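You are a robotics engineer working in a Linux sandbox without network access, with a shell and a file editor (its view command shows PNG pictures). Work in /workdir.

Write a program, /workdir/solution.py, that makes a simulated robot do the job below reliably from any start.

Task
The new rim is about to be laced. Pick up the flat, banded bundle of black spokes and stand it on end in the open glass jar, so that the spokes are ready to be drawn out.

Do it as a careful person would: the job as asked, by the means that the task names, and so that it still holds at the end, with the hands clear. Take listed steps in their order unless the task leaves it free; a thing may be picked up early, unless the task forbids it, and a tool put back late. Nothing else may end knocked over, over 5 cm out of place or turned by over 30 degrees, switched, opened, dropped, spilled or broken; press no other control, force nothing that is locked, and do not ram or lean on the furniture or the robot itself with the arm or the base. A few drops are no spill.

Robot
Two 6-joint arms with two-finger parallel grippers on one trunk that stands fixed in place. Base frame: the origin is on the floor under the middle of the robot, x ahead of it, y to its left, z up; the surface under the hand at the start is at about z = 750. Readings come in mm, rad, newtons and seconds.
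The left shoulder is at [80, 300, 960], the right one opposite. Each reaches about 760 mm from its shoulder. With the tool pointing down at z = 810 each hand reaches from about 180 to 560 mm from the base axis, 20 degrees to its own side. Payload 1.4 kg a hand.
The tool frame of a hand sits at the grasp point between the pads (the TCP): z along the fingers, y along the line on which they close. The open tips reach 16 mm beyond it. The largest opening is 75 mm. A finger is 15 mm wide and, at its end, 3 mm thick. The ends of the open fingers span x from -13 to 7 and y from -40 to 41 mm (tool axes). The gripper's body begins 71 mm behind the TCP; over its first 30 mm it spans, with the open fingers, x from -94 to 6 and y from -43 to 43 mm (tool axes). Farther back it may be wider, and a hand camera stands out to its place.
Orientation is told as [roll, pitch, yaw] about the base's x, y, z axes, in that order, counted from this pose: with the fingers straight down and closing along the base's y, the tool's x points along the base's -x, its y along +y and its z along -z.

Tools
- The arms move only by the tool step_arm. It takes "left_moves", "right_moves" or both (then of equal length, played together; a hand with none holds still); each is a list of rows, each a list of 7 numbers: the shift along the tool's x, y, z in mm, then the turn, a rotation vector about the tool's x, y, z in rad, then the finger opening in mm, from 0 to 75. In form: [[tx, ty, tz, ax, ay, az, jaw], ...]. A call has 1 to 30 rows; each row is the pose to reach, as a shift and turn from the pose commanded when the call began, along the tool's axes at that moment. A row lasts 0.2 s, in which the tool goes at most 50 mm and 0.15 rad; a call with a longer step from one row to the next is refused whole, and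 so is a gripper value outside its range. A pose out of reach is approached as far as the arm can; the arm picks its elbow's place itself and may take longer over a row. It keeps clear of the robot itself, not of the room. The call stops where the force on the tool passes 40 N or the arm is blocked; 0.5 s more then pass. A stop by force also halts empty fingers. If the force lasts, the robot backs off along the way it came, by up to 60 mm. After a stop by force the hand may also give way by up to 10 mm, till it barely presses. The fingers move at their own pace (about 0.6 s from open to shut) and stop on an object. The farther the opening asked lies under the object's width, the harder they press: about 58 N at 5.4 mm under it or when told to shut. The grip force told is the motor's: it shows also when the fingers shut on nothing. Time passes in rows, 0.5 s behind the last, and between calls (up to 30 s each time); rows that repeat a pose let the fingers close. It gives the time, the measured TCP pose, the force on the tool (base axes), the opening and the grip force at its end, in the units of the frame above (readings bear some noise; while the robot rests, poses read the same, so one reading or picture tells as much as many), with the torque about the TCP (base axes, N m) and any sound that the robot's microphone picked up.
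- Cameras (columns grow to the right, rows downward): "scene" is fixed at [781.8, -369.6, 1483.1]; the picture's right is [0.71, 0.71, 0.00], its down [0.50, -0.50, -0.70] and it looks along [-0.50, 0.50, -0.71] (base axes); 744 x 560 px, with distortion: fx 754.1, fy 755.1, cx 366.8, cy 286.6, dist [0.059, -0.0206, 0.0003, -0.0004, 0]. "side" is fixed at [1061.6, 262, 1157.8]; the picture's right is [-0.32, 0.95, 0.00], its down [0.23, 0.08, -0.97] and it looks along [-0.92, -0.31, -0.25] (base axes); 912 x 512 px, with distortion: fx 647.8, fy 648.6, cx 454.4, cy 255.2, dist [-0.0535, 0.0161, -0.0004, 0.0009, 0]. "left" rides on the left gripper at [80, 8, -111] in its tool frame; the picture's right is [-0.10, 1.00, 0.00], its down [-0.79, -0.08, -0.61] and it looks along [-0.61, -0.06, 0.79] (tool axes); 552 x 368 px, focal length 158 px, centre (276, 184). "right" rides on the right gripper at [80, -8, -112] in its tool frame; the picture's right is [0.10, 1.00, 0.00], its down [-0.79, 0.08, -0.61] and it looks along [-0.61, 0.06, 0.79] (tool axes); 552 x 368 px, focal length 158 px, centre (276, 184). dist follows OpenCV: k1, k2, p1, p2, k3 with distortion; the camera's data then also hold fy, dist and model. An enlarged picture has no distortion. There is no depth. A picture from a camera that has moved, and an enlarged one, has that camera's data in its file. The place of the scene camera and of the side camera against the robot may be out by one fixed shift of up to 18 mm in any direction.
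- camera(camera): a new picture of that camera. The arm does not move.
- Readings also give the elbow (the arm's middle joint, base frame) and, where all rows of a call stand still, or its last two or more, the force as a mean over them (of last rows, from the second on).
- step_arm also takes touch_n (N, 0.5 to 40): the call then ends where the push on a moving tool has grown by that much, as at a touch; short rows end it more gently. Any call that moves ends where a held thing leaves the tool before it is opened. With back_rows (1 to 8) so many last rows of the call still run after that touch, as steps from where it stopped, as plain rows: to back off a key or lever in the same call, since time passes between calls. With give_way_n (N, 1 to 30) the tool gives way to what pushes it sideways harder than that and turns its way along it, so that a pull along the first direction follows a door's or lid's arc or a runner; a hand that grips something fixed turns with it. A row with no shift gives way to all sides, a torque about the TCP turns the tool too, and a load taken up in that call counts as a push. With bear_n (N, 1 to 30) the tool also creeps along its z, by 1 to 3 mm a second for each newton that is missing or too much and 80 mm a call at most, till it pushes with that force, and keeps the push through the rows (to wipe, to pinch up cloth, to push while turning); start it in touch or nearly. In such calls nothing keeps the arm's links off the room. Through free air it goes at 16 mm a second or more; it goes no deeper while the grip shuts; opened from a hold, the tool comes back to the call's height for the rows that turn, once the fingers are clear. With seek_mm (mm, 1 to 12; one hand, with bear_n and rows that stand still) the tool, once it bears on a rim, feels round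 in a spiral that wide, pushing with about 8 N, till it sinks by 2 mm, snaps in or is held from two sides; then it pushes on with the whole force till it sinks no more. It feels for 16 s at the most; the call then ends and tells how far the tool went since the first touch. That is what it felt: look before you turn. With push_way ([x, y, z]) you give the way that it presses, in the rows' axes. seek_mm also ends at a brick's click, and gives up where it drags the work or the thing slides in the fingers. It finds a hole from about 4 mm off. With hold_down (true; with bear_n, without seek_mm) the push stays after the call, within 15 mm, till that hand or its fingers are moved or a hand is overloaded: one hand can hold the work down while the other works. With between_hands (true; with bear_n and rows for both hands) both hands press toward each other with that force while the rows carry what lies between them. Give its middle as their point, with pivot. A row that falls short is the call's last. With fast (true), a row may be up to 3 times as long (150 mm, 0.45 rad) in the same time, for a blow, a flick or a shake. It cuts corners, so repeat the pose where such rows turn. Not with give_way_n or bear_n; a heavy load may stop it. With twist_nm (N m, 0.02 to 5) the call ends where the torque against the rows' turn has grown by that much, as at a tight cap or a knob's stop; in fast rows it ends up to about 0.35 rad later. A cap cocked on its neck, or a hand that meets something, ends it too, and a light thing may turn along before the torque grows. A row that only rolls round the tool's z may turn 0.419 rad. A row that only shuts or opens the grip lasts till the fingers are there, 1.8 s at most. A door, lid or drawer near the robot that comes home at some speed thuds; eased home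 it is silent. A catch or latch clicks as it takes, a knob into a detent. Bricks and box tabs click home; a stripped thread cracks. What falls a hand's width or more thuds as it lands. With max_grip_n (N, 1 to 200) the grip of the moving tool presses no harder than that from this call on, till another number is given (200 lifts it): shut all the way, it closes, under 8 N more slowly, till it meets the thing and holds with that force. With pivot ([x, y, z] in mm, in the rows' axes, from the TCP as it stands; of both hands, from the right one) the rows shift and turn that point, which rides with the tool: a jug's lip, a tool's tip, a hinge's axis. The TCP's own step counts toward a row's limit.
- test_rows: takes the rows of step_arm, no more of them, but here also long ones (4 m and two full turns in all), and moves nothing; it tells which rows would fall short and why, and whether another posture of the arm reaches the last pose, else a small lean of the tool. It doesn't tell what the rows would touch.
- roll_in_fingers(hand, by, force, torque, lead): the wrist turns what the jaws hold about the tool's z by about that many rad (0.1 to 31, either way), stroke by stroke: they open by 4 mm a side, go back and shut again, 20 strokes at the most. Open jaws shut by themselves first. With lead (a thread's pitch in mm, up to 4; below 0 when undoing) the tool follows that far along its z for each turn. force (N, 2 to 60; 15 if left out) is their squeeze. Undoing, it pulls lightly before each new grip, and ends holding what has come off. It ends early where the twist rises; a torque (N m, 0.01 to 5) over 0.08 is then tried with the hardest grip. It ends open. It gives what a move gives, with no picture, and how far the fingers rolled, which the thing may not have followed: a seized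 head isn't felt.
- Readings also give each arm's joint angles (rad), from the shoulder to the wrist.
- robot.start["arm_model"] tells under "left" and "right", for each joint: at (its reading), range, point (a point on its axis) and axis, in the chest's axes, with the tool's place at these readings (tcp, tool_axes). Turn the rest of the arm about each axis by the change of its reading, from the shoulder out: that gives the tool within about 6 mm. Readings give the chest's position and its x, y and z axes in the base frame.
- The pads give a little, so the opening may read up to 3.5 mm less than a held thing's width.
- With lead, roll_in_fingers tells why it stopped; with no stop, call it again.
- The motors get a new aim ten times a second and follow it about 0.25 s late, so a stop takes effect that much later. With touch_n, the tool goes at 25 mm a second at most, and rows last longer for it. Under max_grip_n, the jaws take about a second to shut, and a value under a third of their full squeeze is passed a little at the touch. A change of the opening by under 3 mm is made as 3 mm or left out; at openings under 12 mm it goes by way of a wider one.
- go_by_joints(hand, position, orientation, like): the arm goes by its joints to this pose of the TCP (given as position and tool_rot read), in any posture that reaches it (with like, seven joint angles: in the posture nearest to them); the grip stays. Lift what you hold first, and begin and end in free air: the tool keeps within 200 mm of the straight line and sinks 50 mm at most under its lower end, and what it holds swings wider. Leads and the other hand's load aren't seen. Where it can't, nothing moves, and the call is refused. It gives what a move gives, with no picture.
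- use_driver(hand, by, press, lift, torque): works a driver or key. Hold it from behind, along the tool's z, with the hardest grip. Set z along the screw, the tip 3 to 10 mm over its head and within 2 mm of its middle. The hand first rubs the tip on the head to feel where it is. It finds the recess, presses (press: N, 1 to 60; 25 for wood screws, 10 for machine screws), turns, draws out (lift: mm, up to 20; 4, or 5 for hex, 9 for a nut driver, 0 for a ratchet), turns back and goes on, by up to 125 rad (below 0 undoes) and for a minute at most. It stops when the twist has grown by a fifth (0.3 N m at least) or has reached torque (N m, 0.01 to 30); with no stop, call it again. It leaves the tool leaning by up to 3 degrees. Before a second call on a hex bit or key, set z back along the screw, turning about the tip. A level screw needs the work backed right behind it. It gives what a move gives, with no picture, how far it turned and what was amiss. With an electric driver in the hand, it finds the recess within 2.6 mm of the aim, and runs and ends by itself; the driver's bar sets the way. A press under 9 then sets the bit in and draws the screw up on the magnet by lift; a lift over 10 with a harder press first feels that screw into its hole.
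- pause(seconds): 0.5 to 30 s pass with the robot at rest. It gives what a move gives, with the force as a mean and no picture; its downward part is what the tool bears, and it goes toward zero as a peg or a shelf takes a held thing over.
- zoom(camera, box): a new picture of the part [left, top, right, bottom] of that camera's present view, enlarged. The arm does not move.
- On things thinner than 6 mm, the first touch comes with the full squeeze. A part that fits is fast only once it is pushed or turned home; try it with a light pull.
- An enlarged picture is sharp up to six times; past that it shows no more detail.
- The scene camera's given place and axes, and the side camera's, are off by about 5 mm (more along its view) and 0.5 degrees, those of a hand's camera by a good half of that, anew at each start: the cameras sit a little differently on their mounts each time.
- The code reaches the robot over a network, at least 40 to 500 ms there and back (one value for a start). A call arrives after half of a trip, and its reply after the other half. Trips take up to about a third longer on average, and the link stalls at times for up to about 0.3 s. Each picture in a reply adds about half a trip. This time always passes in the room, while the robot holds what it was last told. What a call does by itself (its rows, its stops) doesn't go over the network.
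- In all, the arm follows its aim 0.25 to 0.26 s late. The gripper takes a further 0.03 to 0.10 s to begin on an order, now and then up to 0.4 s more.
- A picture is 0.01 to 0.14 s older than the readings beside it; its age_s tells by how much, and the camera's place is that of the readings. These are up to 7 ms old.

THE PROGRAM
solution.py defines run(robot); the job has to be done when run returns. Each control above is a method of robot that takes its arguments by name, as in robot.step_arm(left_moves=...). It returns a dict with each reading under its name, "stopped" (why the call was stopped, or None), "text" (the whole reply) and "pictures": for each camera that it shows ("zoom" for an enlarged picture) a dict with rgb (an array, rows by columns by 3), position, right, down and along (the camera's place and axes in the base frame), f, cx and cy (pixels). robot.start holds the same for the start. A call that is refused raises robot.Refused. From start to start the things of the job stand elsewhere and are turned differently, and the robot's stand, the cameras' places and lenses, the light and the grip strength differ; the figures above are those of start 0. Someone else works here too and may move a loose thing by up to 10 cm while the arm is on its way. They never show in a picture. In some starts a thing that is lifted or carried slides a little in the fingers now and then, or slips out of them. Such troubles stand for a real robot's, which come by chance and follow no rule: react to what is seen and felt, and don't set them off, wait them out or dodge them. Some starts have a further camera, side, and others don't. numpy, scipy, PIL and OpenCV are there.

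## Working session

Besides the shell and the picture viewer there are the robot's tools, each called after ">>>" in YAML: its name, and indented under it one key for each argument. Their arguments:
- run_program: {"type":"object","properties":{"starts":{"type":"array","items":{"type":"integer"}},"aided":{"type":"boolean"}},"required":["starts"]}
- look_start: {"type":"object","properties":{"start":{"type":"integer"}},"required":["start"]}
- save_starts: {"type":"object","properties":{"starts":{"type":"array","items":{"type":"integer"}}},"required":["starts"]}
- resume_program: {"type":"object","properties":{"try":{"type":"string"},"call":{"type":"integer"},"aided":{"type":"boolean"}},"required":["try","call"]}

Start 0 reads:
clock: 0.0
left_position: [397.2, 299.7, 885.1]
left_tool_rot: [0.007, -0.002, -0.009]
left_contact_force: [0.3, -0.5, -0.4]
left_ft_torque: [0.02, -0.02, -0.01]
left_finger_gap: 75.0
left_gripper_force: 0.0
left_joint angles: [0.005, 0.466, 0.0, 1.627, 1.047, 1.578, -0.005]
left_elbow: [199.1, 299.0, 1196.0]
right_position: [397.8, -302.4, 884.3]
right_tool_rot: [-0.005, -0.003, 0.0]
right_contact_force: [-0.3, 0.0, -0.1]
right_ft_torque: [0.02, -0.01, 0.04]
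right_finger_gap: 75.0
right_gripper_force: 0.0
right_joint angles: [-0.003, 0.468, 0.0, 1.628, 1.042, 1.576, -0.003]
right_elbow: [198.9, -301.2, 1196.1]
chest position: [-0.1, 0.1, 959.9]
chest axes: [[1.0, 0.0, 0.0], [0.0, 1.0, 0.0], [0.0, 0.0, 1.0]]
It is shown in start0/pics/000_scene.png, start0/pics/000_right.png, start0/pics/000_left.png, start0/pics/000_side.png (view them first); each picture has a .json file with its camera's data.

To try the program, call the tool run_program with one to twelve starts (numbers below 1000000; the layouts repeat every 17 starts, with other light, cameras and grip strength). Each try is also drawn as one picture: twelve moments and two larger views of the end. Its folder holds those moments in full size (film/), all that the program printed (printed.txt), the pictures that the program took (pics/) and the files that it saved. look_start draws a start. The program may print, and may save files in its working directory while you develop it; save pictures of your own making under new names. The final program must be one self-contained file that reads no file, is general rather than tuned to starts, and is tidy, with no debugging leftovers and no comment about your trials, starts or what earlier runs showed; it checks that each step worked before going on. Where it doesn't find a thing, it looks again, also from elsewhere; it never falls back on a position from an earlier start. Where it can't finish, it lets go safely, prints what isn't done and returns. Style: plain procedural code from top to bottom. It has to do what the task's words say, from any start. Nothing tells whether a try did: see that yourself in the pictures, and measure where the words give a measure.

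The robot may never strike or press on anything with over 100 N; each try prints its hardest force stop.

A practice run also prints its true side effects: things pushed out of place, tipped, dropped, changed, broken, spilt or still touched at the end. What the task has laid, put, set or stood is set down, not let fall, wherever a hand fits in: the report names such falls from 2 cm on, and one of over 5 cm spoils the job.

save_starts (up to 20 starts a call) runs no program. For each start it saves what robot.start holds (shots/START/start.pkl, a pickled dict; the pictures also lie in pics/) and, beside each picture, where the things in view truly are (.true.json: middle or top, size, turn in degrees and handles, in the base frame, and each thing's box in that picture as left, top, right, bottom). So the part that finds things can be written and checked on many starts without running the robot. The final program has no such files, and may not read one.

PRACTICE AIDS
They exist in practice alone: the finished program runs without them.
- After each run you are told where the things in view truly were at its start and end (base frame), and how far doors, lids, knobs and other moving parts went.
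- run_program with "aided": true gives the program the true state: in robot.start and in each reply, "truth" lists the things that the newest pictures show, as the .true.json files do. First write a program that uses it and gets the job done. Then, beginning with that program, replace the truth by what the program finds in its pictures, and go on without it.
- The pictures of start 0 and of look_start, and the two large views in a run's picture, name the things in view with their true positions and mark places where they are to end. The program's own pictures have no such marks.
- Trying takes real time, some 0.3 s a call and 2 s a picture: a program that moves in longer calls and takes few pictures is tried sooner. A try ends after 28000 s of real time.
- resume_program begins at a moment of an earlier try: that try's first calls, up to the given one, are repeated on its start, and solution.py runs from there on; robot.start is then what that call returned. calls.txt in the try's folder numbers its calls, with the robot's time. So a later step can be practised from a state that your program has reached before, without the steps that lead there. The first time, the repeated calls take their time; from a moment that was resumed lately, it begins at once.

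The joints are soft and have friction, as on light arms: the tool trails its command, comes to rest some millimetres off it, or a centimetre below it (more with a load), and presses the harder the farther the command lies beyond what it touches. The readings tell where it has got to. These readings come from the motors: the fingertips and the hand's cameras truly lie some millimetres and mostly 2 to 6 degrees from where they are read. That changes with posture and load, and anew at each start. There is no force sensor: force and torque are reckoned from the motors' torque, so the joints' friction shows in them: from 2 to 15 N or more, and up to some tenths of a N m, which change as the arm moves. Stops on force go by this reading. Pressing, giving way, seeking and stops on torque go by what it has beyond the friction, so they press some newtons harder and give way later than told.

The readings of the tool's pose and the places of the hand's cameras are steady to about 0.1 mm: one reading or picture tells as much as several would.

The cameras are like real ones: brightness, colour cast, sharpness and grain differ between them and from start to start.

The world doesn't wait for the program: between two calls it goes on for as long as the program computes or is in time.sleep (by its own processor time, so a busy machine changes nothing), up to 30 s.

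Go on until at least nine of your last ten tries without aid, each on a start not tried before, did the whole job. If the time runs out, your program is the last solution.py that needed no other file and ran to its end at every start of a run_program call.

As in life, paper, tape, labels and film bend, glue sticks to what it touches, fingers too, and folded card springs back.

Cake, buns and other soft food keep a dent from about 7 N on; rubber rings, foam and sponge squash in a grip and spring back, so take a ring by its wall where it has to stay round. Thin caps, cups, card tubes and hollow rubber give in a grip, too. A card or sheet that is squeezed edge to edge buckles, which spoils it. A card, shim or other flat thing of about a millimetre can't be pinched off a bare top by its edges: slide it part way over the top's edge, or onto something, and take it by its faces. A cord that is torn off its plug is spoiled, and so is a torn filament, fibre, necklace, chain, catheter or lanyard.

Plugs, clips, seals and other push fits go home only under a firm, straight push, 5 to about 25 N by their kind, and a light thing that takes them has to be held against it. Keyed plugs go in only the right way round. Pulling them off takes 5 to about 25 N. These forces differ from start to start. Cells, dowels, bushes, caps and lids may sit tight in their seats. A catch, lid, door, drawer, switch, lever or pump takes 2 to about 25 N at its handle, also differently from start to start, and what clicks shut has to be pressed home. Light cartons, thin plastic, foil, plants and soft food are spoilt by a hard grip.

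```bash
cd /workdir; ls -laR . | head -50; cat start0/pics/*.json; nproc; python3 -V; python3 -c "import cv2, scipy, numpy; print(cv2.__version__, scipy.__version__, numpy.__version__)"
```

```text
.:
total 16
drwxr-xr-x  4 agent agent 4096 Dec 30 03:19 .
drwxr-xr-x 22 root  root  4096 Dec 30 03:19 ..
drwxr-xr-x  2 agent agent 4096 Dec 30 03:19 pics
drwxr-xr-x  3 agent agent 4096 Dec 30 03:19 start0

./pics:
total 8
drwxr-xr-x 2 agent agent 4096 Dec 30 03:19 .
drwxr-xr-x 4 agent agent 4096 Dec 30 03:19 ..

./start0:
total 12
drwxr-xr-x 3 agent agent 4096 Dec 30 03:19 .
drwxr-xr-x 4 agent agent 4096 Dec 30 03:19 ..
drwxr-xr-x 2 agent agent 4096 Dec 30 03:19 pics

./start0/pics:
total 1808
drwxr-xr-x 2 agent agent   4096 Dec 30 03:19 .
drwxr-xr-x 3 agent agent   4096 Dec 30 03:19 ..
-rw-r--r-- 1 agent agent    196 Jan  1  1970 000_left.json
-rw-r--r-- 1 agent agent 258820 Jan  1  1970 000_left.png
-rw-r--r-- 1 agent agent    197 Jan  1  1970 000_right.json
-rw-r--r-- 1 agent agent 319564 Jan  1  1970 000_right.png
-rw-r--r-- 1 agent agent    274 Jan  1  1970 000_scene.json
-rw-r--r-- 1 agent agent 566312 Jan  1  1970 000_scene.png
-rw-r--r-- 1 agent agent    274 Jan  1  1970 000_side.json
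-rw-r--r-- 1 agent agent 667987 Jan  1  1970 000_side.png
{"position": [318.2, 308.2, 997.1], "right": [0.1059, 0.9944, 0.0054], "down": [0.7852, -0.0869, 0.6131], "along": [0.6102, -0.0606, -0.7899], "f": 158.4, "cx": 276.0, "cy": 184.0, "age_s": 0.018}{"position": [317.4, -308.9, 995.2], "right": [-0.0977, 0.9952, -0.0066], "down": [0.7851, 0.0811, 0.6141], "along": [0.6116, 0.0548, -0.7892], "f": 158.4, "cx": 276.0, "cy": 184.0, "age_s": 0.044}{"position": [781.8, -369.6, 1483.1], "right": [0.7077, 0.7065, 0.0], "down": [0.5019, -0.5027, -0.7038], "along": [-0.4973, 0.4981, -0.7104], "f": 754.1, "cx": 366.8, "cy": 286.6, "fy": 755.1, "dist": [0.059, -0.0206, 0.0003, -0.0004, 0], "model": "radial", "age_s": 0.099}{"position": [1061.6, 262.0, 1157.8], "right": [-0.3243, 0.946, 0.0], "down": [0.234, 0.0802, -0.9689], "along": [-0.9166, -0.3142, -0.2473], "f": 647.8, "cx": 454.4, "cy": 255.2, "fy": 648.6, "dist": [-0.0535, 0.0161, -0.0004, 0.0009, 0], "model": "radial", "age_s": 0.114}2
Python 3.13.15
4.12.0 1.16.1 2.3.5
```

View /workdir/start0/pics/000_scene.png

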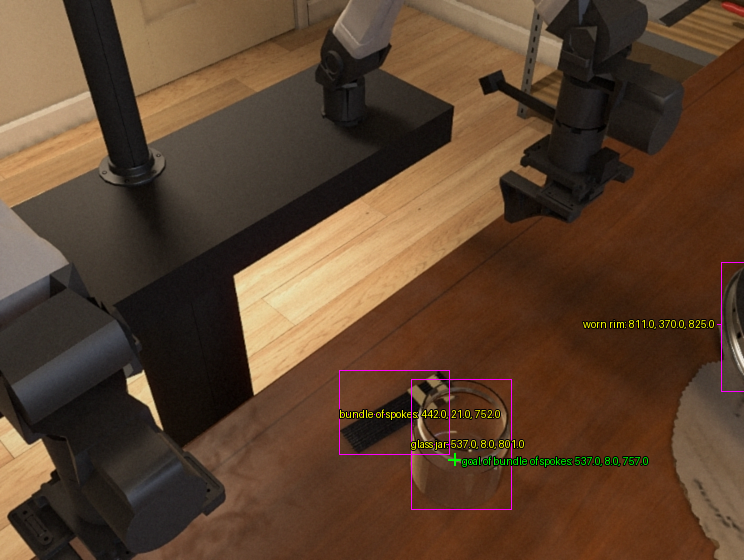

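View /workdir/start0/pics/000_right.png

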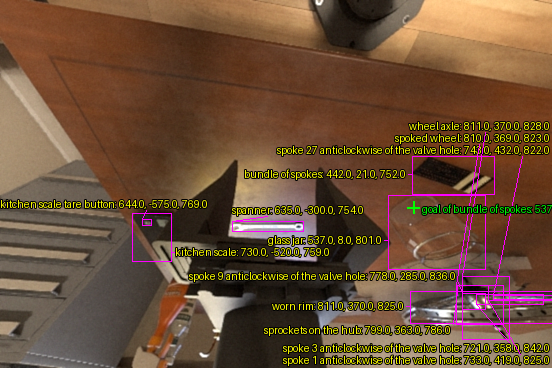

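View /workdir/start0/pics/000_left.png

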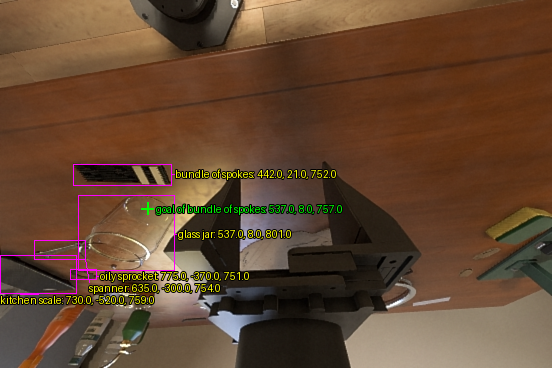

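View /workdir/start0/pics/000_side.png

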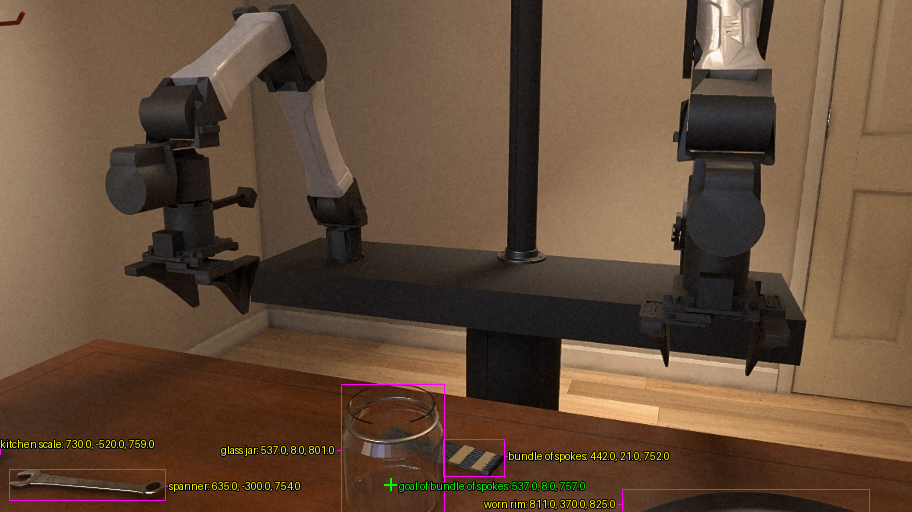

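>>> save_starts:
  starts: [0,1,2,3,4,5,6,7,8,9,10,11,12,13,14,15,16]

```text
shots/0: start.pkl, pics/000_scene.true.json, pics/000_right.true.json, pics/000_left.true.json, pics/000_side.true.json
shots/1: start.pkl, pics/000_scene.true.json, pics/000_right.true.json, pics/000_left.true.json, pics/000_side.true.json
shots/2: start.pkl, pics/000_scene.true.json, pics/000_right.true.json, pics/000_left.true.json, pics/000_side.true.json
shots/3: start.pkl, pics/000_scene.true.json, pics/000_right.true.json, pics/000_left.true.json, pics/000_side.true.json
shots/4: start.pkl, pics/000_scene.true.json, pics/000_right.true.json, pics/000_left.true.json, pics/000_side.true.json
shots/5: start.pkl, pics/000_scene.true.json, pics/000_right.true.json, pics/000_left.true.json, pics/000_side.true.json
shots/6: start.pkl, pics/000_scene.true.json, pics/000_right.true.json, pics/000_left.true.json, pics/000_side.true.json
shots/7: start.pkl, pics/000_scene.true.json, pics/000_right.true.json, pics/000_left.true.json, pics/000_side.true.json
shots/8: start.pkl, pics/000_scene.true.json, pics/000_right.true.json, pics/000_left.true.json, pics/000_side.true.json
shots/9: start.pkl, pics/000_scene.true.json, pics/000_right.true.json, pics/000_left.true.json, pics/000_side.true.json
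shots/10: start.pkl, pics/000_scene.true.json, pics/000_right.true.json, pics/000_left.true.json, pics/000_side.true.json
shots/11: start.pkl, pics/000_scene.true.json, pics/000_right.true.json, pics/000_left.true.json, pics/000_side.true.json
shots/12: start.pkl, pics/000_scene.true.json, pics/000_right.true.json, pics/000_left.true.json, pics/000_side.true.json
shots/13: start.pkl, pics/000_scene.true.json, pics/000_right.true.json, pics/000_left.true.json, pics/000_side.true.json
shots/14: start.pkl, pics/000_scene.true.json, pics/000_right.true.json, pics/000_left.true.json, pics/000_side.true.json
shots/15: start.pkl, pics/000_scene.true.json, pics/000_right.true.json, pics/000_left.true.json, pics/000_side.true.json
shots/16: start.pkl, pics/000_scene.true.json, pics/000_right.true.json, pics/000_left.true.json, pics/000_side.true.json
```

```bash
cd /workdir; ls shots/0 shots/0/pics; cat shots/0/pics/000_scene.true.json; echo; cat shots/0/pics/000_left.true.json; echo; python3 -c "
import pickle
s=pickle.load(open('shots/0/start.pkl','rb'))
for k,v in s.items():
    if k=='pictures':
        for c,p in v.items(): print(c,{a:(b if a!='rgb' else b.shape) for a,b in p.items()})
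    else: print(k,repr(v))
"
```

```text
shots/0:
pics
start.pkl

shots/0/pics:
000_left.json
000_left.png
000_left.true.json
000_right.json
000_right.png
000_right.true.json
000_scene.json
000_scene.png
000_scene.true.json
000_side.json
000_side.png
000_side.true.json
{"time_s": 0.0, "things": [{"name": "bundle of spokes", "centre": [442.0, 21.0, 752.0], "size": [148.0, 38.0, 4.0], "yaw": 80.0, "tilt": 0, "foot_top_z": [750.0, 754.0], "box": [339, 370, 449, 454]}, {"name": "glass jar", "centre": [537.0, 8.0, 801.0], "size": [100.0, 100.0, 103.0], "yaw": 74.0, "tilt": 0, "foot_top_z": [750.0, 853.0], "box": [411, 379, 511, 509]}, {"name": "spanner", "centre": [635.0, -300.0, 754.0], "size": [174.0, 30.0, 9.0], "yaw": -78.0, "tilt": 1, "foot_top_z": [748.0, 759.0], "handles": [[634.0, -301.0, 754.0]]}, {"name": "spoke 3 anticlockwise of the valve hole", "centre": [721.0, 358.0, 842.0], "moves": "turns", "axis": [0.28, 0.18, 0.94], "pivot": [784.0, 341.0, 811.0], "now": -0.0, "shut_open": [0.0, 25.0]}, {"name": "spoke 1 anticlockwise of the valve hole", "centre": [733.0, 419.0, 825.0], "moves": "turns", "axis": [0.28, 0.18, 0.94], "pivot": [795.0, 397.0, 797.0], "now": -0.0, "shut_open": [0.0, 25.0]}, {"name": "spoke 27 anticlockwise of the valve hole", "centre": [743.0, 432.0, 822.0], "moves": "turns", "axis": [0.28, 0.18, 0.94], "pivot": [772.0, 366.0, 810.0], "now": -0.0, "shut_open": [0.0, 25.0]}, {"name": "spoke 9 anticlockwise of the valve hole", "centre": [778.0, 285.0, 836.0], "moves": "turns", "axis": [0.28, 0.18, 0.94], "pivot": [775.0, 352.0, 812.0], "now": 0.0, "shut_open": [0.0, 25.0]}, {"name": "kitchen scale tare button", "centre": [644.0, -575.0, 769.0], "handles": [[644.0, -575.0, 771.0]], "moves": "slides", "axis": [0.0, 0.0, -1.0], "now": -0.0, "shut_open":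 [0.0, 2.0]}, {"name": "oily sprocket", "centre": [775.0, -370.0, 751.0], "size": [65.0, 62.0, 2.0], "yaw": -90.0, "tilt": 0, "foot_top_z": [750.0, 752.0]}, {"name": "kitchen scale", "centre": [730.0, -520.0, 759.0], "size": [170.0, 220.0, 18.0], "yaw": -90.0, "tilt": 0, "foot_top_z": [750.0, 768.0]}, {"name": "sprockets on the hub", "centre": [799.0, 363.0, 786.0], "moves": "turns", "axis": [0.28, 0.18, 0.94], "pivot": [811.0, 370.0, 825.0], "now": -0.0, "shut_open": [0.0, 360.0]}, {"name": "spoked wheel", "centre": [810.0, 369.0, 823.0], "size": [84.0, 84.0, 90.0], "yaw": 140.0, "tilt": 20, "foot_top_z": [762.0, 883.0]}, {"name": "worn rim", "centre": [811.0, 370.0, 825.0], "size": [361.0, 361.0, 24.0], "yaw": 140.0, "tilt": 20, "foot_top_z": [737.0, 913.0], "box": [721, 262, 748, 391]}, {"name": "wheel axle", "centre": [811.0, 370.0, 828.0], "moves": "turns", "axis": [0.28, 0.18, 0.94], "pivot": [811.0, 370.0, 825.0], "now": 0.0, "shut_open": [0.0, 360.0]}]}
{"time_s": 0.0, "things": [{"name": "bundle of spokes", "centre": [442.0, 21.0, 752.0], "size": [148.0, 38.0, 4.0], "yaw": 80.0, "tilt": 0, "foot_top_z": [750.0, 754.0], "box": [73, 164, 171, 185]}, {"name": "glass jar", "centre": [537.0, 8.0, 801.0], "size": [100.0, 100.0, 103.0], "yaw": 74.0, "tilt": 0, "foot_top_z": [750.0, 853.0], "box": [78, 195, 174, 270]}, {"name": "spanner", "centre": [635.0, -300.0, 754.0], "size": [174.0, 30.0, 9.0], "yaw": -78.0, "tilt": 1, "foot_top_z": [748.0, 759.0], "handles": [[634.0, -301.0, 754.0]], "box": [34, 240, 85, 259]}, {"name": "spoke 3 anticlockwise of the valve hole", "centre": [721.0, 358.0, 842.0], "moves": "turns", "axis": [0.28, 0.18, 0.94], "pivot": [784.0, 341.0, 811.0], "now": -0.0, "shut_open": [0.0, 25.0]}, {"name": "spoke 1 anticlockwise of the valve hole", "centre":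 [733.0, 419.0, 825.0], "moves": "turns", "axis": [0.28, 0.18, 0.94], "pivot": [795.0, 397.0, 797.0], "now": -0.0, "shut_open": [0.0, 25.0]}, {"name": "spoke 27 anticlockwise of the valve hole", "centre": [743.0, 432.0, 822.0], "moves": "turns", "axis": [0.28, 0.18, 0.94], "pivot": [772.0, 366.0, 810.0], "now": -0.0, "shut_open": [0.0, 25.0]}, {"name": "spoke 9 anticlockwise of the valve hole", "centre": [778.0, 285.0, 836.0], "moves": "turns", "axis": [0.28, 0.18, 0.94], "pivot": [775.0, 352.0, 812.0], "now": 0.0, "shut_open": [0.0, 25.0]}, {"name": "kitchen scale tare button", "centre": [644.0, -575.0, 769.0], "handles": [[644.0, -575.0, 771.0]], "moves": "slides", "axis": [0.0, 0.0, -1.0], "now": -0.0, "shut_open": [0.0, 2.0]}, {"name": "oily sprocket", "centre": [775.0, -370.0, 751.0], "size": [65.0, 62.0, 2.0], "yaw": -90.0, "tilt": 0, "foot_top_z": [750.0, 752.0], "box": [70, 269, 96, 279]}, {"name": "kitchen scale", "centre": [730.0, -520.0, 759.0], "size": [170.0, 220.0, 18.0], "yaw": -90.0, "tilt": 0, "foot_top_z": [750.0, 768.0], "box": [0, 255, 76, 293]}, {"name": "sprockets on the hub", "centre": [799.0, 363.0, 786.0], "moves": "turns", "axis": [0.28, 0.18, 0.94], "pivot": [811.0, 370.0, 825.0], "now": -0.0, "shut_open": [0.0, 360.0]}, {"name": "spoked wheel", "centre": [810.0, 369.0, 823.0], "size": [84.0, 84.0, 90.0], "yaw": 140.0, "tilt": 20, "foot_top_z": [762.0, 883.0]}, {"name": "worn rim", "centre": [811.0, 370.0, 825.0], "size": [361.0, 361.0, 24.0], "yaw": 140.0, "tilt": 20, "foot_top_z": [737.0, 913.0]}, {"name": "wheel axle", "centre": [811.0, 370.0, 828.0], "moves": "turns", "axis": [0.28, 0.18, 0.94], "pivot": [811.0, 370.0, 825.0], "now": 0.0, "shut_open": [0.0, 360.0]}]}
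stopped None
text 'clock: 0.0\nleft_position: [397.2, 299.7, 885.1]\nleft_tool_rot: [0.007, -0.002, -0.009]\nleft_contact_force: [0.3, -0.5, -0.4]\nleft_ft_torque: [0.02, -0.02, -0.01]\nleft_finger_gap: 75.0\nleft_gripper_force: 0.0\nleft_joint angles: [0.005, 0.466, 0.0, 1.627, 1.047, 1.578, -0.005]\nleft_elbow: [199.1, 299.0, 1196.0]\nright_position: [397.8, -302.4, 884.3]\nright_tool_rot: [-0.005, -0.003, 0.0]\nright_contact_force: [-0.3, 0.0, -0.1]\nright_ft_torque: [0.02, -0.01, 0.04]\nright_finger_gap: 75.0\nright_gripper_force: 0.0\nright_joint angles: [-0.003, 0.468, 0.0, 1.628, 1.042, 1.576, -0.003]\nright_elbow: [198.9, -301.2, 1196.1]\nchest position: [-0.1, 0.1, 959.9]\nchest axes: [[1.0, 0.0, 0.0], [0.0, 1.0, 0.0], [0.0, 0.0, 1.0]]'
clock 0.0
left_position [397.2, 299.7, 885.1]
left_tool_rot [0.007, -0.002, -0.009]
left_contact_force [0.3, -0.5, -0.4]
left_ft_torque [0.02, -0.02, -0.01]
left_finger_gap 75.0
left_gripper_force 0.0
left_joint angles [0.005, 0.466, 0.0, 1.627, 1.047, 1.578, -0.005]
left_elbow [199.1, 299.0, 1196.0]
right_position [397.8, -302.4, 884.3]
right_tool_rot [-0.005, -0.003, 0.0]
right_contact_force [-0.3, 0.0, -0.1]
right_ft_torque [0.02, -0.01, 0.04]
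right_finger_gap 75.0
right_gripper_force 0.0
right_joint angles [-0.003, 0.468, 0.0, 1.628, 1.042, 1.576, -0.003]
right_elbow [198.9, -301.2, 1196.1]
chest position [-0.1, 0.1, 959.9]
chest axes [[1.0, 0.0, 0.0], [0.0, 1.0, 0.0], [0.0, 0.0, 1.0]]
scene {'position': array([ 781.8, -369.6, 1483.1]), 'right': array([0.7077, 0.7065, 0.    ]), 'down': array([ 0.5019, -0.5027, -0.7038]), 'along': array([-0.4973,  0.4981, -0.7104]), 'f': 754.1, 'cx': 366.8, 'cy': 286.6, 'fy': 755.1, 'dist': array([ 0.059 , -0.0206,  0.0003, -0.0004,  0.    ]), 'model': 'radial', 'age_s': 0.099, 'rgb': (560, 744, 3)}
right {'position': array([ 317.4, -308.9,  995.2]), 'right': array([-0.0977,  0.9952, -0.0066]), 'down': array([0.7851, 0.0811, 0.6141]), 'along': array([ 0.6116,  0.0548, -0.7892]), 'f': 158.4, 'cx': 276.0, 'cy': 184.0, 'age_s': 0.044, 'rgb': (368, 552, 3)}
left {'position': array([318.2, 308.2, 997.1]), 'right': array([0.1059, 0.9944, 0.0054]), 'down': array([ 0.7852, -0.0869,  0.6131]), 'along': array([ 0.6102, -0.0606, -0.7899]), 'f': 158.4, 'cx': 276.0, 'cy': 184.0, 'age_s': 0.018, 'rgb': (368, 552, 3)}
side {'position': array([1061.6,  262. , 1157.8]), 'right': array([-0.3243,  0.946 ,  0.    ]), 'down': array([ 0.234 ,  0.0802, -0.9689]), 'along': array([-0.9166, -0.3142, -0.2473]), 'f': 647.8, 'cx': 454.4, 'cy': 255.2, 'fy': 648.6, 'dist': array([-0.0535,  0.0161, -0.0004,  0.0009,  0.    ]), 'model': 'radial', 'age_s': 0.114, 'rgb': (512, 912, 3)}
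arm_model {'left': {'at': [0.00454, 0.466, 0.0, 1.62717, 1.0465, 1.5769, -0.00436], 'range': [[-2.58309, 3.01942], [-1.53589, 2.05949], [0.0, 0.0], [0.03491, 3.05433], [-1.53589, 1.53589], [0.03491, 3.10669], [-2.05949, 2.05949]], 'point': [[60.0, 300.0, -40.9], [80.0, 299.9, 0.0], [80.0, 299.9, 0.0], [198.6, 299.3, 235.8], [440.9, 298.2, 165.6], [480.5, 298.1, 91.6], [441.1, 298.5, 56.3]], 'axis': [[0.0, 0.0, -1.0], [0.0045, 1.0, 0.0], [0.0, 0.0, 0.0], [0.0045, 1.0, 0.0], [0.0045, 1.0, 0.0], [1.0, -0.0045, 0.0018], [-0.0018, -0.0062, 1.0]], 'slides': [False, False, False, False, False, False, False], 'tcp': [397.3, 299.7, -74.8], 'tool_axes': [[-1.0, 0.009, -0.0018], [0.0089, 0.9999, 0.0062], [0.0018, 0.0062, -1.0]]}, 'right': {'at': [-0.00436, 0.46705, 0.0, 1.62874, 1.04249, 1.57621, -0.00419], 'range': [[-2.58309, 3.01942], [-1.53589, 2.05949], [0.0, 0.0], [0.03491, 3.05433], [-1.53589, 1.53589], [0.03491, 3.10669], [-2.05949, 2.05949]], 'point': [[60.0, -300.0, -40.9], [80.0, -300.1, 0.0], [80.0, -300.1, 0.0], [198.9, -300.6, 235.7], [440.9, -301.6, 164.9], [480.7, -301.8, 91.0], [441.3, -301.8, 55.6]], 'axis': [[0.0, 0.0, 1.0], [0.0043, 1.0, 0.0], [0.0, 0.0, 0.0], [0.0043, 1.0, 0.0], [0.0043, 1.0, 0.0], [-1.0, 0.0043, -0.0034], [0.0034, -0.0055, -1.0]], 'slides': [False, False, False, False, False, False, False], 'tcp': [397.8, -302.6, -75.6], 'tool_axes': [[-1.0, 0.0002, -0.0034], [0.0002, 1.0, -0.0055], [0.0034, -0.0055, -1.0]]}}
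```

```bash
cd /workdir; cat > lst.py <<'E'
import pickle,json,sys,glob
import numpy as np
for i in sorted(int(p.split('/')[1]) for p in glob.glob('shots/*')):
    s=pickle.load(open(f'shots/{i}/start.pkl','rb'))
    t=json.load(open(f'shots/{i}/pics/000_scene.true.json'))['things']
    print(i,list(s['pictures']),s['left_position'],s['right_position'],s['chest position'], s['pictures']['scene']['position'],s['pictures']['scene']['along'],s['pictures']['scene']['rgb'].shape, s['pictures'].get('side',{}).get('position'))
    for o in t:
        if o['name'] in('bundle of spokes','glass jar'): print('    ',o)
    print('     ',[(o['name'],o['centre'][:2]) for o in t if 'size' in o and o['name'] not in('bundle of spokes','glass jar')])
E
python3 lst.py
python3 -c "
from PIL import Image
for cam,w,h in (('scene',744,560),):
  for k,rng in enumerate((range(0,6),range(6,12),range(12,17))):
    im=Image.new('RGB',(w*3,h*2))
    for j,i in enumerate(rng):
        im.paste(Image.open(f'shots/{i}/pics/000_{cam}.png').resize((w,h)),(w*(j%3),h*(j//3)))
    im.save(f'/tmp/m_{cam}{k}.png')
"
```

```text
0 ['scene', 'right', 'left', 'side'] [397.2, 299.7, 885.1] [397.8, -302.4, 884.3] [-0.1, 0.1, 959.9] [ 781.8 -369.6 1483.1] [-0.4973  0.4981 -0.7104] (560, 744, 3) [1061.6  262.  1157.8]
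     {'name': 'bundle of spokes', 'centre': [442.0, 21.0, 752.0], 'size': [148.0, 38.0, 4.0], 'yaw': 80.0, 'tilt': 0, 'foot_top_z': [750.0, 754.0], 'box': [339, 370, 449, 454]}
     {'name': 'glass jar', 'centre': [537.0, 8.0, 801.0], 'size': [100.0, 100.0, 103.0], 'yaw': 74.0, 'tilt': 0, 'foot_top_z': [750.0, 853.0], 'box': [411, 379, 511, 509]}
      [('spanner', [635.0, -300.0]), ('oily sprocket', [775.0, -370.0]), ('kitchen scale', [730.0, -520.0]), ('spoked wheel', [810.0, 369.0]), ('worn rim', [811.0, 370.0])]
1 ['scene', 'right', 'left', 'side'] [398.6, 297.7, 885.3] [397.4, -299.5, 884.7] [-0.0, 0.1, 960.2] [1221.2 -467.2 1549.2] [-0.7451  0.361  -0.5608] (560, 744, 3) [ 879.5  510.4 1256.5]
     {'name': 'bundle of spokes', 'centre': [515.0, -112.0, 752.0], 'size': [148.0, 38.0, 4.0], 'yaw': -55.0, 'tilt': 0, 'foot_top_z': [750.0, 754.0], 'box': [344, 396, 415, 470]}
     {'name': 'glass jar', 'centre': [475.0, 109.0, 801.0], 'size': [100.0, 100.0, 103.0], 'yaw': -42.0, 'tilt': 0, 'foot_top_z': [750.0, 853.0], 'box': [463, 303, 530, 390]}
      [('spoke nipple', [663.0, 340.0]), ('spoke nipple', [658.0, 374.0]), ('spanner', [635.0, -300.0]), ('spoke nipple', [675.0, 306.0]), ('axle nut', [740.0, -235.0])]
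2 ['scene', 'right', 'left', 'side'] [397.7, 303.0, 886.0] [398.6, -302.4, 884.8] [0.1, -0.1, 960.0] [ 963.9 -693.3 1623. ] [-0.4891  0.6081 -0.6253] (560, 744, 3) [1114.1 -179.4 1192. ]
     {'name': 'bundle of spokes', 'centre': [455.0, -70.0, 752.0], 'size': [148.0, 38.0, 4.0], 'yaw': 119.0, 'tilt': 0, 'foot_top_z': [750.0, 754.0], 'box': [337, 356, 377, 430]}
     {'name': 'glass jar', 'centre': [600.0, 50.0, 801.0], 'size': [100.0, 100.0, 103.0], 'yaw': -90.0, 'tilt': 0, 'foot_top_z': [750.0, 853.0], 'box': [446, 322, 517, 413]}
      [('spoke nipple', [658.0, 324.0]), ('spoke nipple', [663.0, 290.0]), ('spoke nipple', [661.0, 359.0]), ('spanner', [635.0, -350.0]), ('spoke nipple', [675.0, 256.0]), ('spoke nipple', [672.0, 392.0]), ('spoke nipple', [694.0, 226.0]), ('spoke nipple', [718.0, 200.0])]
3 ['scene', 'right', 'left', 'side'] [397.6, 297.7, 885.6] [397.9, -300.1, 884.4] [-0.1, -0.1, 960.1] [-148.2  442.5 1388.5] [ 0.6425 -0.5674 -0.515 ] (560, 744, 3) [ 976.9 -302.6 1083.7]
     {'name': 'bundle of spokes', 'centre': [348.0, -106.0, 752.0], 'size': [148.0, 38.0, 4.0], 'yaw': -99.0, 'tilt': 0, 'foot_top_z': [750.0, 754.0], 'box': [372, 382, 485, 442]}
     {'name': 'glass jar', 'centre': [421.0, 85.0, 801.0], 'size': [100.0, 100.0, 103.0], 'yaw': 133.0, 'tilt': 0, 'foot_top_z': [750.0, 853.0], 'box': [242, 360, 315, 480]}
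      [('spoke nipple', [608.0, 324.0]), ('spoke nipple', [613.0, 290.0]), ('spoke nipple', [611.0, 359.0]), ('spoke nipple', [625.0, 256.0]), ('spanner', [585.0, -350.0]), ('spoke nipple', [622.0, 392.0]), ('axle nut', [690.0, -285.0])]
4 ['scene', 'right', 'left', 'side'] [397.5, 302.9, 885.7] [397.9, -303.0, 884.2] [-0.0, -0.1, 959.9] [ 595.8  514.2 1487.2] [-0.2441 -0.6415 -0.7272] (560, 744, 3) [1143.5  -23.9 1185.5]
     {'name': 'bundle of spokes', 'centre': [502.0, -139.0, 752.0], 'size': [148.0, 38.0, 4.0], 'yaw': 81.0, 'tilt': 0, 'foot_top_z': [750.0, 754.0], 'box': [226, 265, 270, 355]}
     {'name': 'glass jar', 'centre': [550.0, 100.0, 801.0], 'size': [100.0, 100.0, 103.0], 'yaw': -90.0, 'tilt': 0, 'foot_top_z': [750.0, 853.0], 'box': [201, 387, 307, 521]}
      [('spoke nipple', [613.0, 340.0]), ('spoke nipple', [608.0, 374.0]), ('spoke nipple', [625.0, 306.0]), ('spanner', [585.0, -300.0]), ('spoke nipple', [611.0, 409.0]), ('spoke nipple', [644.0, 276.0]), ('spoke nipple', [622.0, 442.0]), ('spoke nipple', [668.0, 250.0]), ('spoke nipple', [698.0, 231.0])]
5 ['scene', 'right', 'left', 'side'] [397.6, 297.1, 885.4] [396.0, -299.5, 884.5] [0.1, -0.1, 960.0] [ 719.6  481.2 1432.4] [-0.3658 -0.633  -0.6823] (560, 744, 3) [1114.3   52.1 1178.5]
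     {'name': 'bundle of spokes', 'centre': [418.0, -110.0, 752.0], 'size': [148.0, 38.0, 4.0], 'yaw': 89.0, 'tilt': 0, 'foot_top_z': [750.0, 754.0], 'box': [299, 280, 380, 365]}
     {'name': 'glass jar', 'centre': [600.0, 100.0, 801.0], 'size': [100.0, 100.0, 103.0], 'yaw': -90.0, 'tilt': 0, 'foot_top_z': [750.0, 853.0], 'box': [210, 419, 323, 566]}
      [('spoke nipple', [663.0, 340.0]), ('spoke nipple', [658.0, 374.0]), ('spanner', [635.0, -300.0]), ('spoke nipple', [675.0, 306.0]), ('spoke nipple', [661.0, 409.0]), ('spoke nipple', [694.0, 276.0]), ('spoke nipple', [718.0, 250.0]), ('spoke nipple', [748.0, 231.0])]
6 ['scene', 'right', 'left', 'side'] [397.7, 302.4, 886.2] [397.9, -300.1, 884.5] [-0.0, -0.0, 959.9] [ 705.9  501.9 1423.2] [-0.3867 -0.6719 -0.6317] (560, 744, 3) [1409.7  -17.  1387.4]
     {'name': 'bundle of spokes', 'centre': [455.0, -132.0, 752.0], 'size': [148.0, 38.0, 4.0], 'yaw': -175.0, 'tilt': 0, 'foot_top_z': [750.0, 754.0], 'box': [231, 330, 349, 399]}
     {'name': 'glass jar', 'centre': [550.0, 50.0, 801.0], 'size': [100.0, 100.0, 103.0], 'yaw': -90.0, 'tilt': 0, 'foot_top_z': [750.0, 853.0], 'box': [226, 406, 333, 550]}
      [('spoke nipple', [625.0, 256.0]), ('spanner', [585.0, -350.0]), ('spoke nipple', [668.0, 200.0]), ('axle nut', [690.0, -285.0]), ('spoke nipple', [698.0, 181.0])]
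7 ['scene', 'right', 'left', 'side'] [396.5, 298.5, 885.4] [398.4, -300.7, 884.8] [0.2, 0.0, 960.1] [ 825.5  140.7 1573.9] [-0.511  -0.178  -0.8409] (560, 744, 3) [1032.2 -302.6 1249.5]
     {'name': 'bundle of spokes', 'centre': [460.0, -37.0, 752.0], 'size': [148.0, 38.0, 4.0], 'yaw': -117.0, 'tilt': 0, 'foot_top_z': [750.0, 754.0], 'box': [268, 320, 374, 419]}
     {'name': 'glass jar', 'centre': [537.0, 199.0, 801.0], 'size': [100.0, 100.0, 103.0], 'yaw': 97.0, 'tilt': 0, 'foot_top_z': [750.0, 853.0], 'box': [452, 417, 559, 538]}
      [('spanner', [685.0, -250.0]), ('spoke nipple', [713.0, 390.0]), ('spoke nipple', [725.0, 356.0]), ('spoke nipple', [708.0, 424.0]), ('spoke nipple', [711.0, 459.0]), ('kitchen scale', [780.0, -470.0])]
8 ['scene', 'right', 'left', 'side'] [398.3, 300.4, 884.6] [395.3, -299.9, 883.8] [-0.1, -0.1, 960.1] [ 548.5 -429.1 1550.9] [-0.196   0.6004 -0.7753] (560, 744, 3) [ 993.9 -395.3 1149.3]
     {'name': 'bundle of spokes', 'centre': [414.0, 17.0, 752.0], 'size': [148.0, 38.0, 4.0], 'yaw': 112.0, 'tilt': 0, 'foot_top_z': [750.0, 754.0], 'box': [352, 352, 395, 464]}
     {'name': 'glass jar', 'centre': [573.0, 92.0, 801.0], 'size': [100.0, 100.0, 103.0], 'yaw': -92.0, 'tilt': 0, 'foot_top_z': [750.0, 853.0], 'box': [476, 311, 572, 426]}
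      [('spanner', [635.0, -250.0]), ('spoke nipple', [663.0, 390.0]), ('spoke nipple', [658.0, 424.0]), ('spoke nipple', [661.0, 459.0]), ('spoke nipple', [672.0, 492.0]), ('spoke nipple', [689.0, 521.0])]
9 ['scene', 'right', 'left', 'side'] [397.2, 301.2, 885.2] [398.8, -299.2, 884.4] [-0.1, 0.1, 959.9] [ 754.7 -454.6 1425.6] [-0.4787  0.5668 -0.6705] (560, 744, 3) [1109.1  -54.  1146.7]
     {'name': 'bundle of spokes', 'centre': [445.0, -123.0, 752.0], 'size': [148.0, 38.0, 4.0], 'yaw': 120.0, 'tilt': 0, 'foot_top_z': [750.0, 754.0], 'box': [321, 392, 376, 500]}
     {'name': 'glass jar', 'centre': [529.0, 44.0, 801.0], 'size': [100.0, 100.0, 103.0], 'yaw': -105.0, 'tilt': 0, 'foot_top_z': [750.0, 853.0], 'box': [446, 315, 533, 425]}
      [('spoke nipple', [708.0, 324.0]), ('spoke nipple', [713.0, 290.0]), ('spoke nipple', [711.0, 359.0]), ('spanner', [685.0, -350.0]), ('spoke nipple', [725.0, 256.0]), ('spoke nipple', [744.0, 226.0]), ('spoke nipple', [768.0, 200.0]), ('spoke nipple', [798.0, 181.0])]
10 ['scene', 'right', 'left', 'side'] [397.0, 300.5, 885.5] [397.4, -300.7, 884.6] [-0.2, -0.0, 960.1] [ 242.1 -434.2 1536.5] [ 0.2152  0.5783 -0.7869] (560, 744, 3) [1061.9 -380.9 1165.7]
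     {'name': 'bundle of spokes', 'centre': [547.0, -9.0, 752.0], 'size': [148.0, 38.0, 4.0], 'yaw': -5.0, 'tilt': 0, 'foot_top_z': [750.0, 754.0], 'box': [405, 315, 493, 353]}
     {'name': 'glass jar', 'centre': [530.0, 130.0, 801.0], 'size': [100.0, 100.0, 103.0], 'yaw': -7.0, 'tilt': 0, 'foot_top_z': [750.0, 853.0], 'box': [381, 223, 438, 298]}
      [('spoke nipple', [713.0, 340.0]), ('spanner', [685.0, -300.0]), ('spoke nipple', [708.0, 374.0]), ('spoke nipple', [711.0, 409.0]), ('spoke nipple', [722.0, 442.0]), ('axle nut', [790.0, -235.0])]
11 ['scene', 'right', 'left', 'side'] [397.3, 302.7, 885.7] [398.2, -303.0, 884.7] [-0.0, -0.0, 960.0] [ 739.2  549.8 1370.9] [-0.3943 -0.7145 -0.578 ] (560, 744, 3) [1021.4 -445.4 1096.1]
     {'name': 'bundle of spokes', 'centre': [459.0, -83.0, 752.0], 'size': [148.0, 38.0, 4.0], 'yaw': -163.0, 'tilt': 0, 'foot_top_z': [750.0, 754.0], 'box': [260, 338, 369, 412]}
     {'name': 'glass jar', 'centre': [607.0, -6.0, 801.0], 'size': [100.0, 100.0, 103.0], 'yaw': 11.0, 'tilt': 0, 'foot_top_z': [750.0, 853.0], 'box': [164, 361, 270, 498]}
      [('spoke nipple', [708.0, 324.0]), ('spoke nipple', [713.0, 290.0]), ('spoke nipple', [711.0, 359.0]), ('spanner', [685.0, -350.0]), ('spoke nipple', [722.0, 392.0]), ('spoke nipple', [739.0, 421.0]), ('axle nut', [790.0, -285.0])]
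12 ['scene', 'right', 'left', 'side'] [399.1, 301.6, 885.2] [397.6, -299.7, 884.4] [-0.1, 0.0, 959.9] [ 948.2  282.8 1461.7] [-0.6827 -0.3664 -0.6321] (560, 744, 3) [1145.3 -232.  1108. ]
     {'name': 'bundle of spokes', 'centre': [550.0, -127.0, 752.0], 'size': [148.0, 38.0, 4.0], 'yaw': 55.0, 'tilt': 0, 'foot_top_z': [750.0, 754.0], 'box': [179, 416, 254, 525]}
     {'name': 'glass jar', 'centre': [470.0, 165.0, 801.0], 'size': [100.0, 100.0, 103.0], 'yaw': -8.0, 'tilt': 0, 'foot_top_z': [750.0, 853.0], 'box': [433, 424, 537, 561]}
      [('spoke nipple', [663.0, 340.0]), ('spoke nipple', [658.0, 374.0]), ('spanner', [635.0, -300.0]), ('spoke nipple', [675.0, 306.0]), ('spoke nipple', [661.0, 409.0]), ('spoke nipple', [694.0, 276.0]), ('spoke nipple', [672.0, 442.0]), ('spoke nipple', [689.0, 471.0])]
13 ['scene', 'right', 'left', 'side'] [398.6, 301.0, 885.7] [398.0, -303.1, 884.6] [-0.1, -0.0, 960.0] [ 723.4  444.8 1450.5] [-0.4327 -0.5687 -0.6995] (560, 744, 3) [1431.    27.2 1253.8]
     {'name': 'bundle of spokes', 'centre': [403.0, -68.0, 752.0], 'size': [148.0, 38.0, 4.0], 'yaw': 43.0, 'tilt': 0, 'foot_top_z': [750.0, 754.0], 'box': [288, 304, 343, 402]}
     {'name': 'glass jar', 'centre': [550.0, 100.0, 801.0], 'size': [100.0, 100.0, 103.0], 'yaw': -90.0, 'tilt': 0, 'foot_top_z': [750.0, 853.0], 'box': [232, 424, 343, 569]}
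      [('spoke nipple', [613.0, 340.0]), ('spoke nipple', [625.0, 306.0]), ('spanner', [585.0, -300.0]), ('spoke nipple', [644.0, 276.0]), ('spoke nipple', [668.0, 250.0]), ('spoke nipple', [698.0, 231.0])]
14 ['scene', 'right', 'left', 'side'] [396.3, 299.2, 885.0] [397.4, -302.9, 884.5] [-0.0, -0.1, 960.1] [1108.    -7.4 1321.6] [-0.8455 -0.0547 -0.5312] (560, 744, 3) [  32.7 -607.2 1089.4]
     {'name': 'bundle of spokes', 'centre': [453.0, -64.0, 752.0], 'size': [148.0, 38.0, 4.0], 'yaw': 32.0, 'tilt': 0, 'foot_top_z': [750.0, 754.0], 'box': [313, 356, 403, 444]}
     {'name': 'glass jar', 'centre': [650.0, 100.0, 801.0], 'size': [100.0, 100.0, 103.0], 'yaw': -90.0, 'tilt': 0, 'foot_top_z': [750.0, 853.0], 'box': [464, 432, 590, 576]}
      [('spanner', [685.0, -300.0]), ('axle nut', [790.0, -235.0])]
15 ['scene', 'right', 'left', 'side'] [394.0, 300.1, 891.1] [397.7, -300.6, 884.2] [-0.1, 0.1, 960.0] [1133.5  -27.  1359.3] [-0.8366  0.0271 -0.5472] (560, 744, 3) [ 919.7 -561.3 1229.8]
     {'name': 'bundle of spokes', 'centre': [530.0, -50.0, 752.0], 'size': [148.0, 38.0, 4.0], 'yaw': 70.0, 'tilt': 0, 'foot_top_z': [750.0, 754.0], 'box': [263, 407, 390, 460]}
     {'name': 'glass jar', 'centre': [650.0, 50.0, 801.0], 'size': [100.0, 100.0, 103.0], 'yaw': -90.0, 'tilt': 0, 'foot_top_z': [750.0, 853.0], 'box': [381, 409, 491, 561]}
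      [('spoke nipple', [713.0, 290.0]), ('spanner', [685.0, -350.0]), ('spoke nipple', [725.0, 256.0]), ('spoke nipple', [744.0, 226.0]), ('spoke nipple', [768.0, 200.0]), ('spoke nipple', [798.0, 181.0])]
16 ['scene', 'right', 'left', 'side'] [398.1, 300.8, 885.7] [397.8, -301.5, 884.6] [0.2, 0.1, 960.0] [ 969.1 -130.9 1411.3] [-0.7526  0.2387 -0.6136] (560, 744, 3) [1256.2  539.3 1352. ]
     {'name': 'bundle of spokes', 'centre': [476.0, -77.0, 752.0], 'size': [148.0, 38.0, 4.0], 'yaw': -96.0, 'tilt': 0, 'foot_top_z': [750.0, 754.0], 'box': [210, 458, 343, 510]}
     {'name': 'glass jar', 'centre': [481.0, 170.0, 801.0], 'size': [100.0, 100.0, 103.0], 'yaw': -137.0, 'tilt': 0, 'foot_top_z': [750.0, 853.0], 'box': [435, 349, 526, 466]}
      [('spanner', [635.0, -250.0]), ('spoke nipple', [663.0, 390.0]), ('spoke nipple', [675.0, 356.0]), ('spoke nipple', [658.0, 424.0]), ('spoke nipple', [694.0, 326.0]), ('spoke nipple', [661.0, 459.0]), ('spoke nipple', [718.0, 300.0]), ('spoke nipple', [672.0, 492.0]), ('spoke nipple', [748.0, 281.0])]
```

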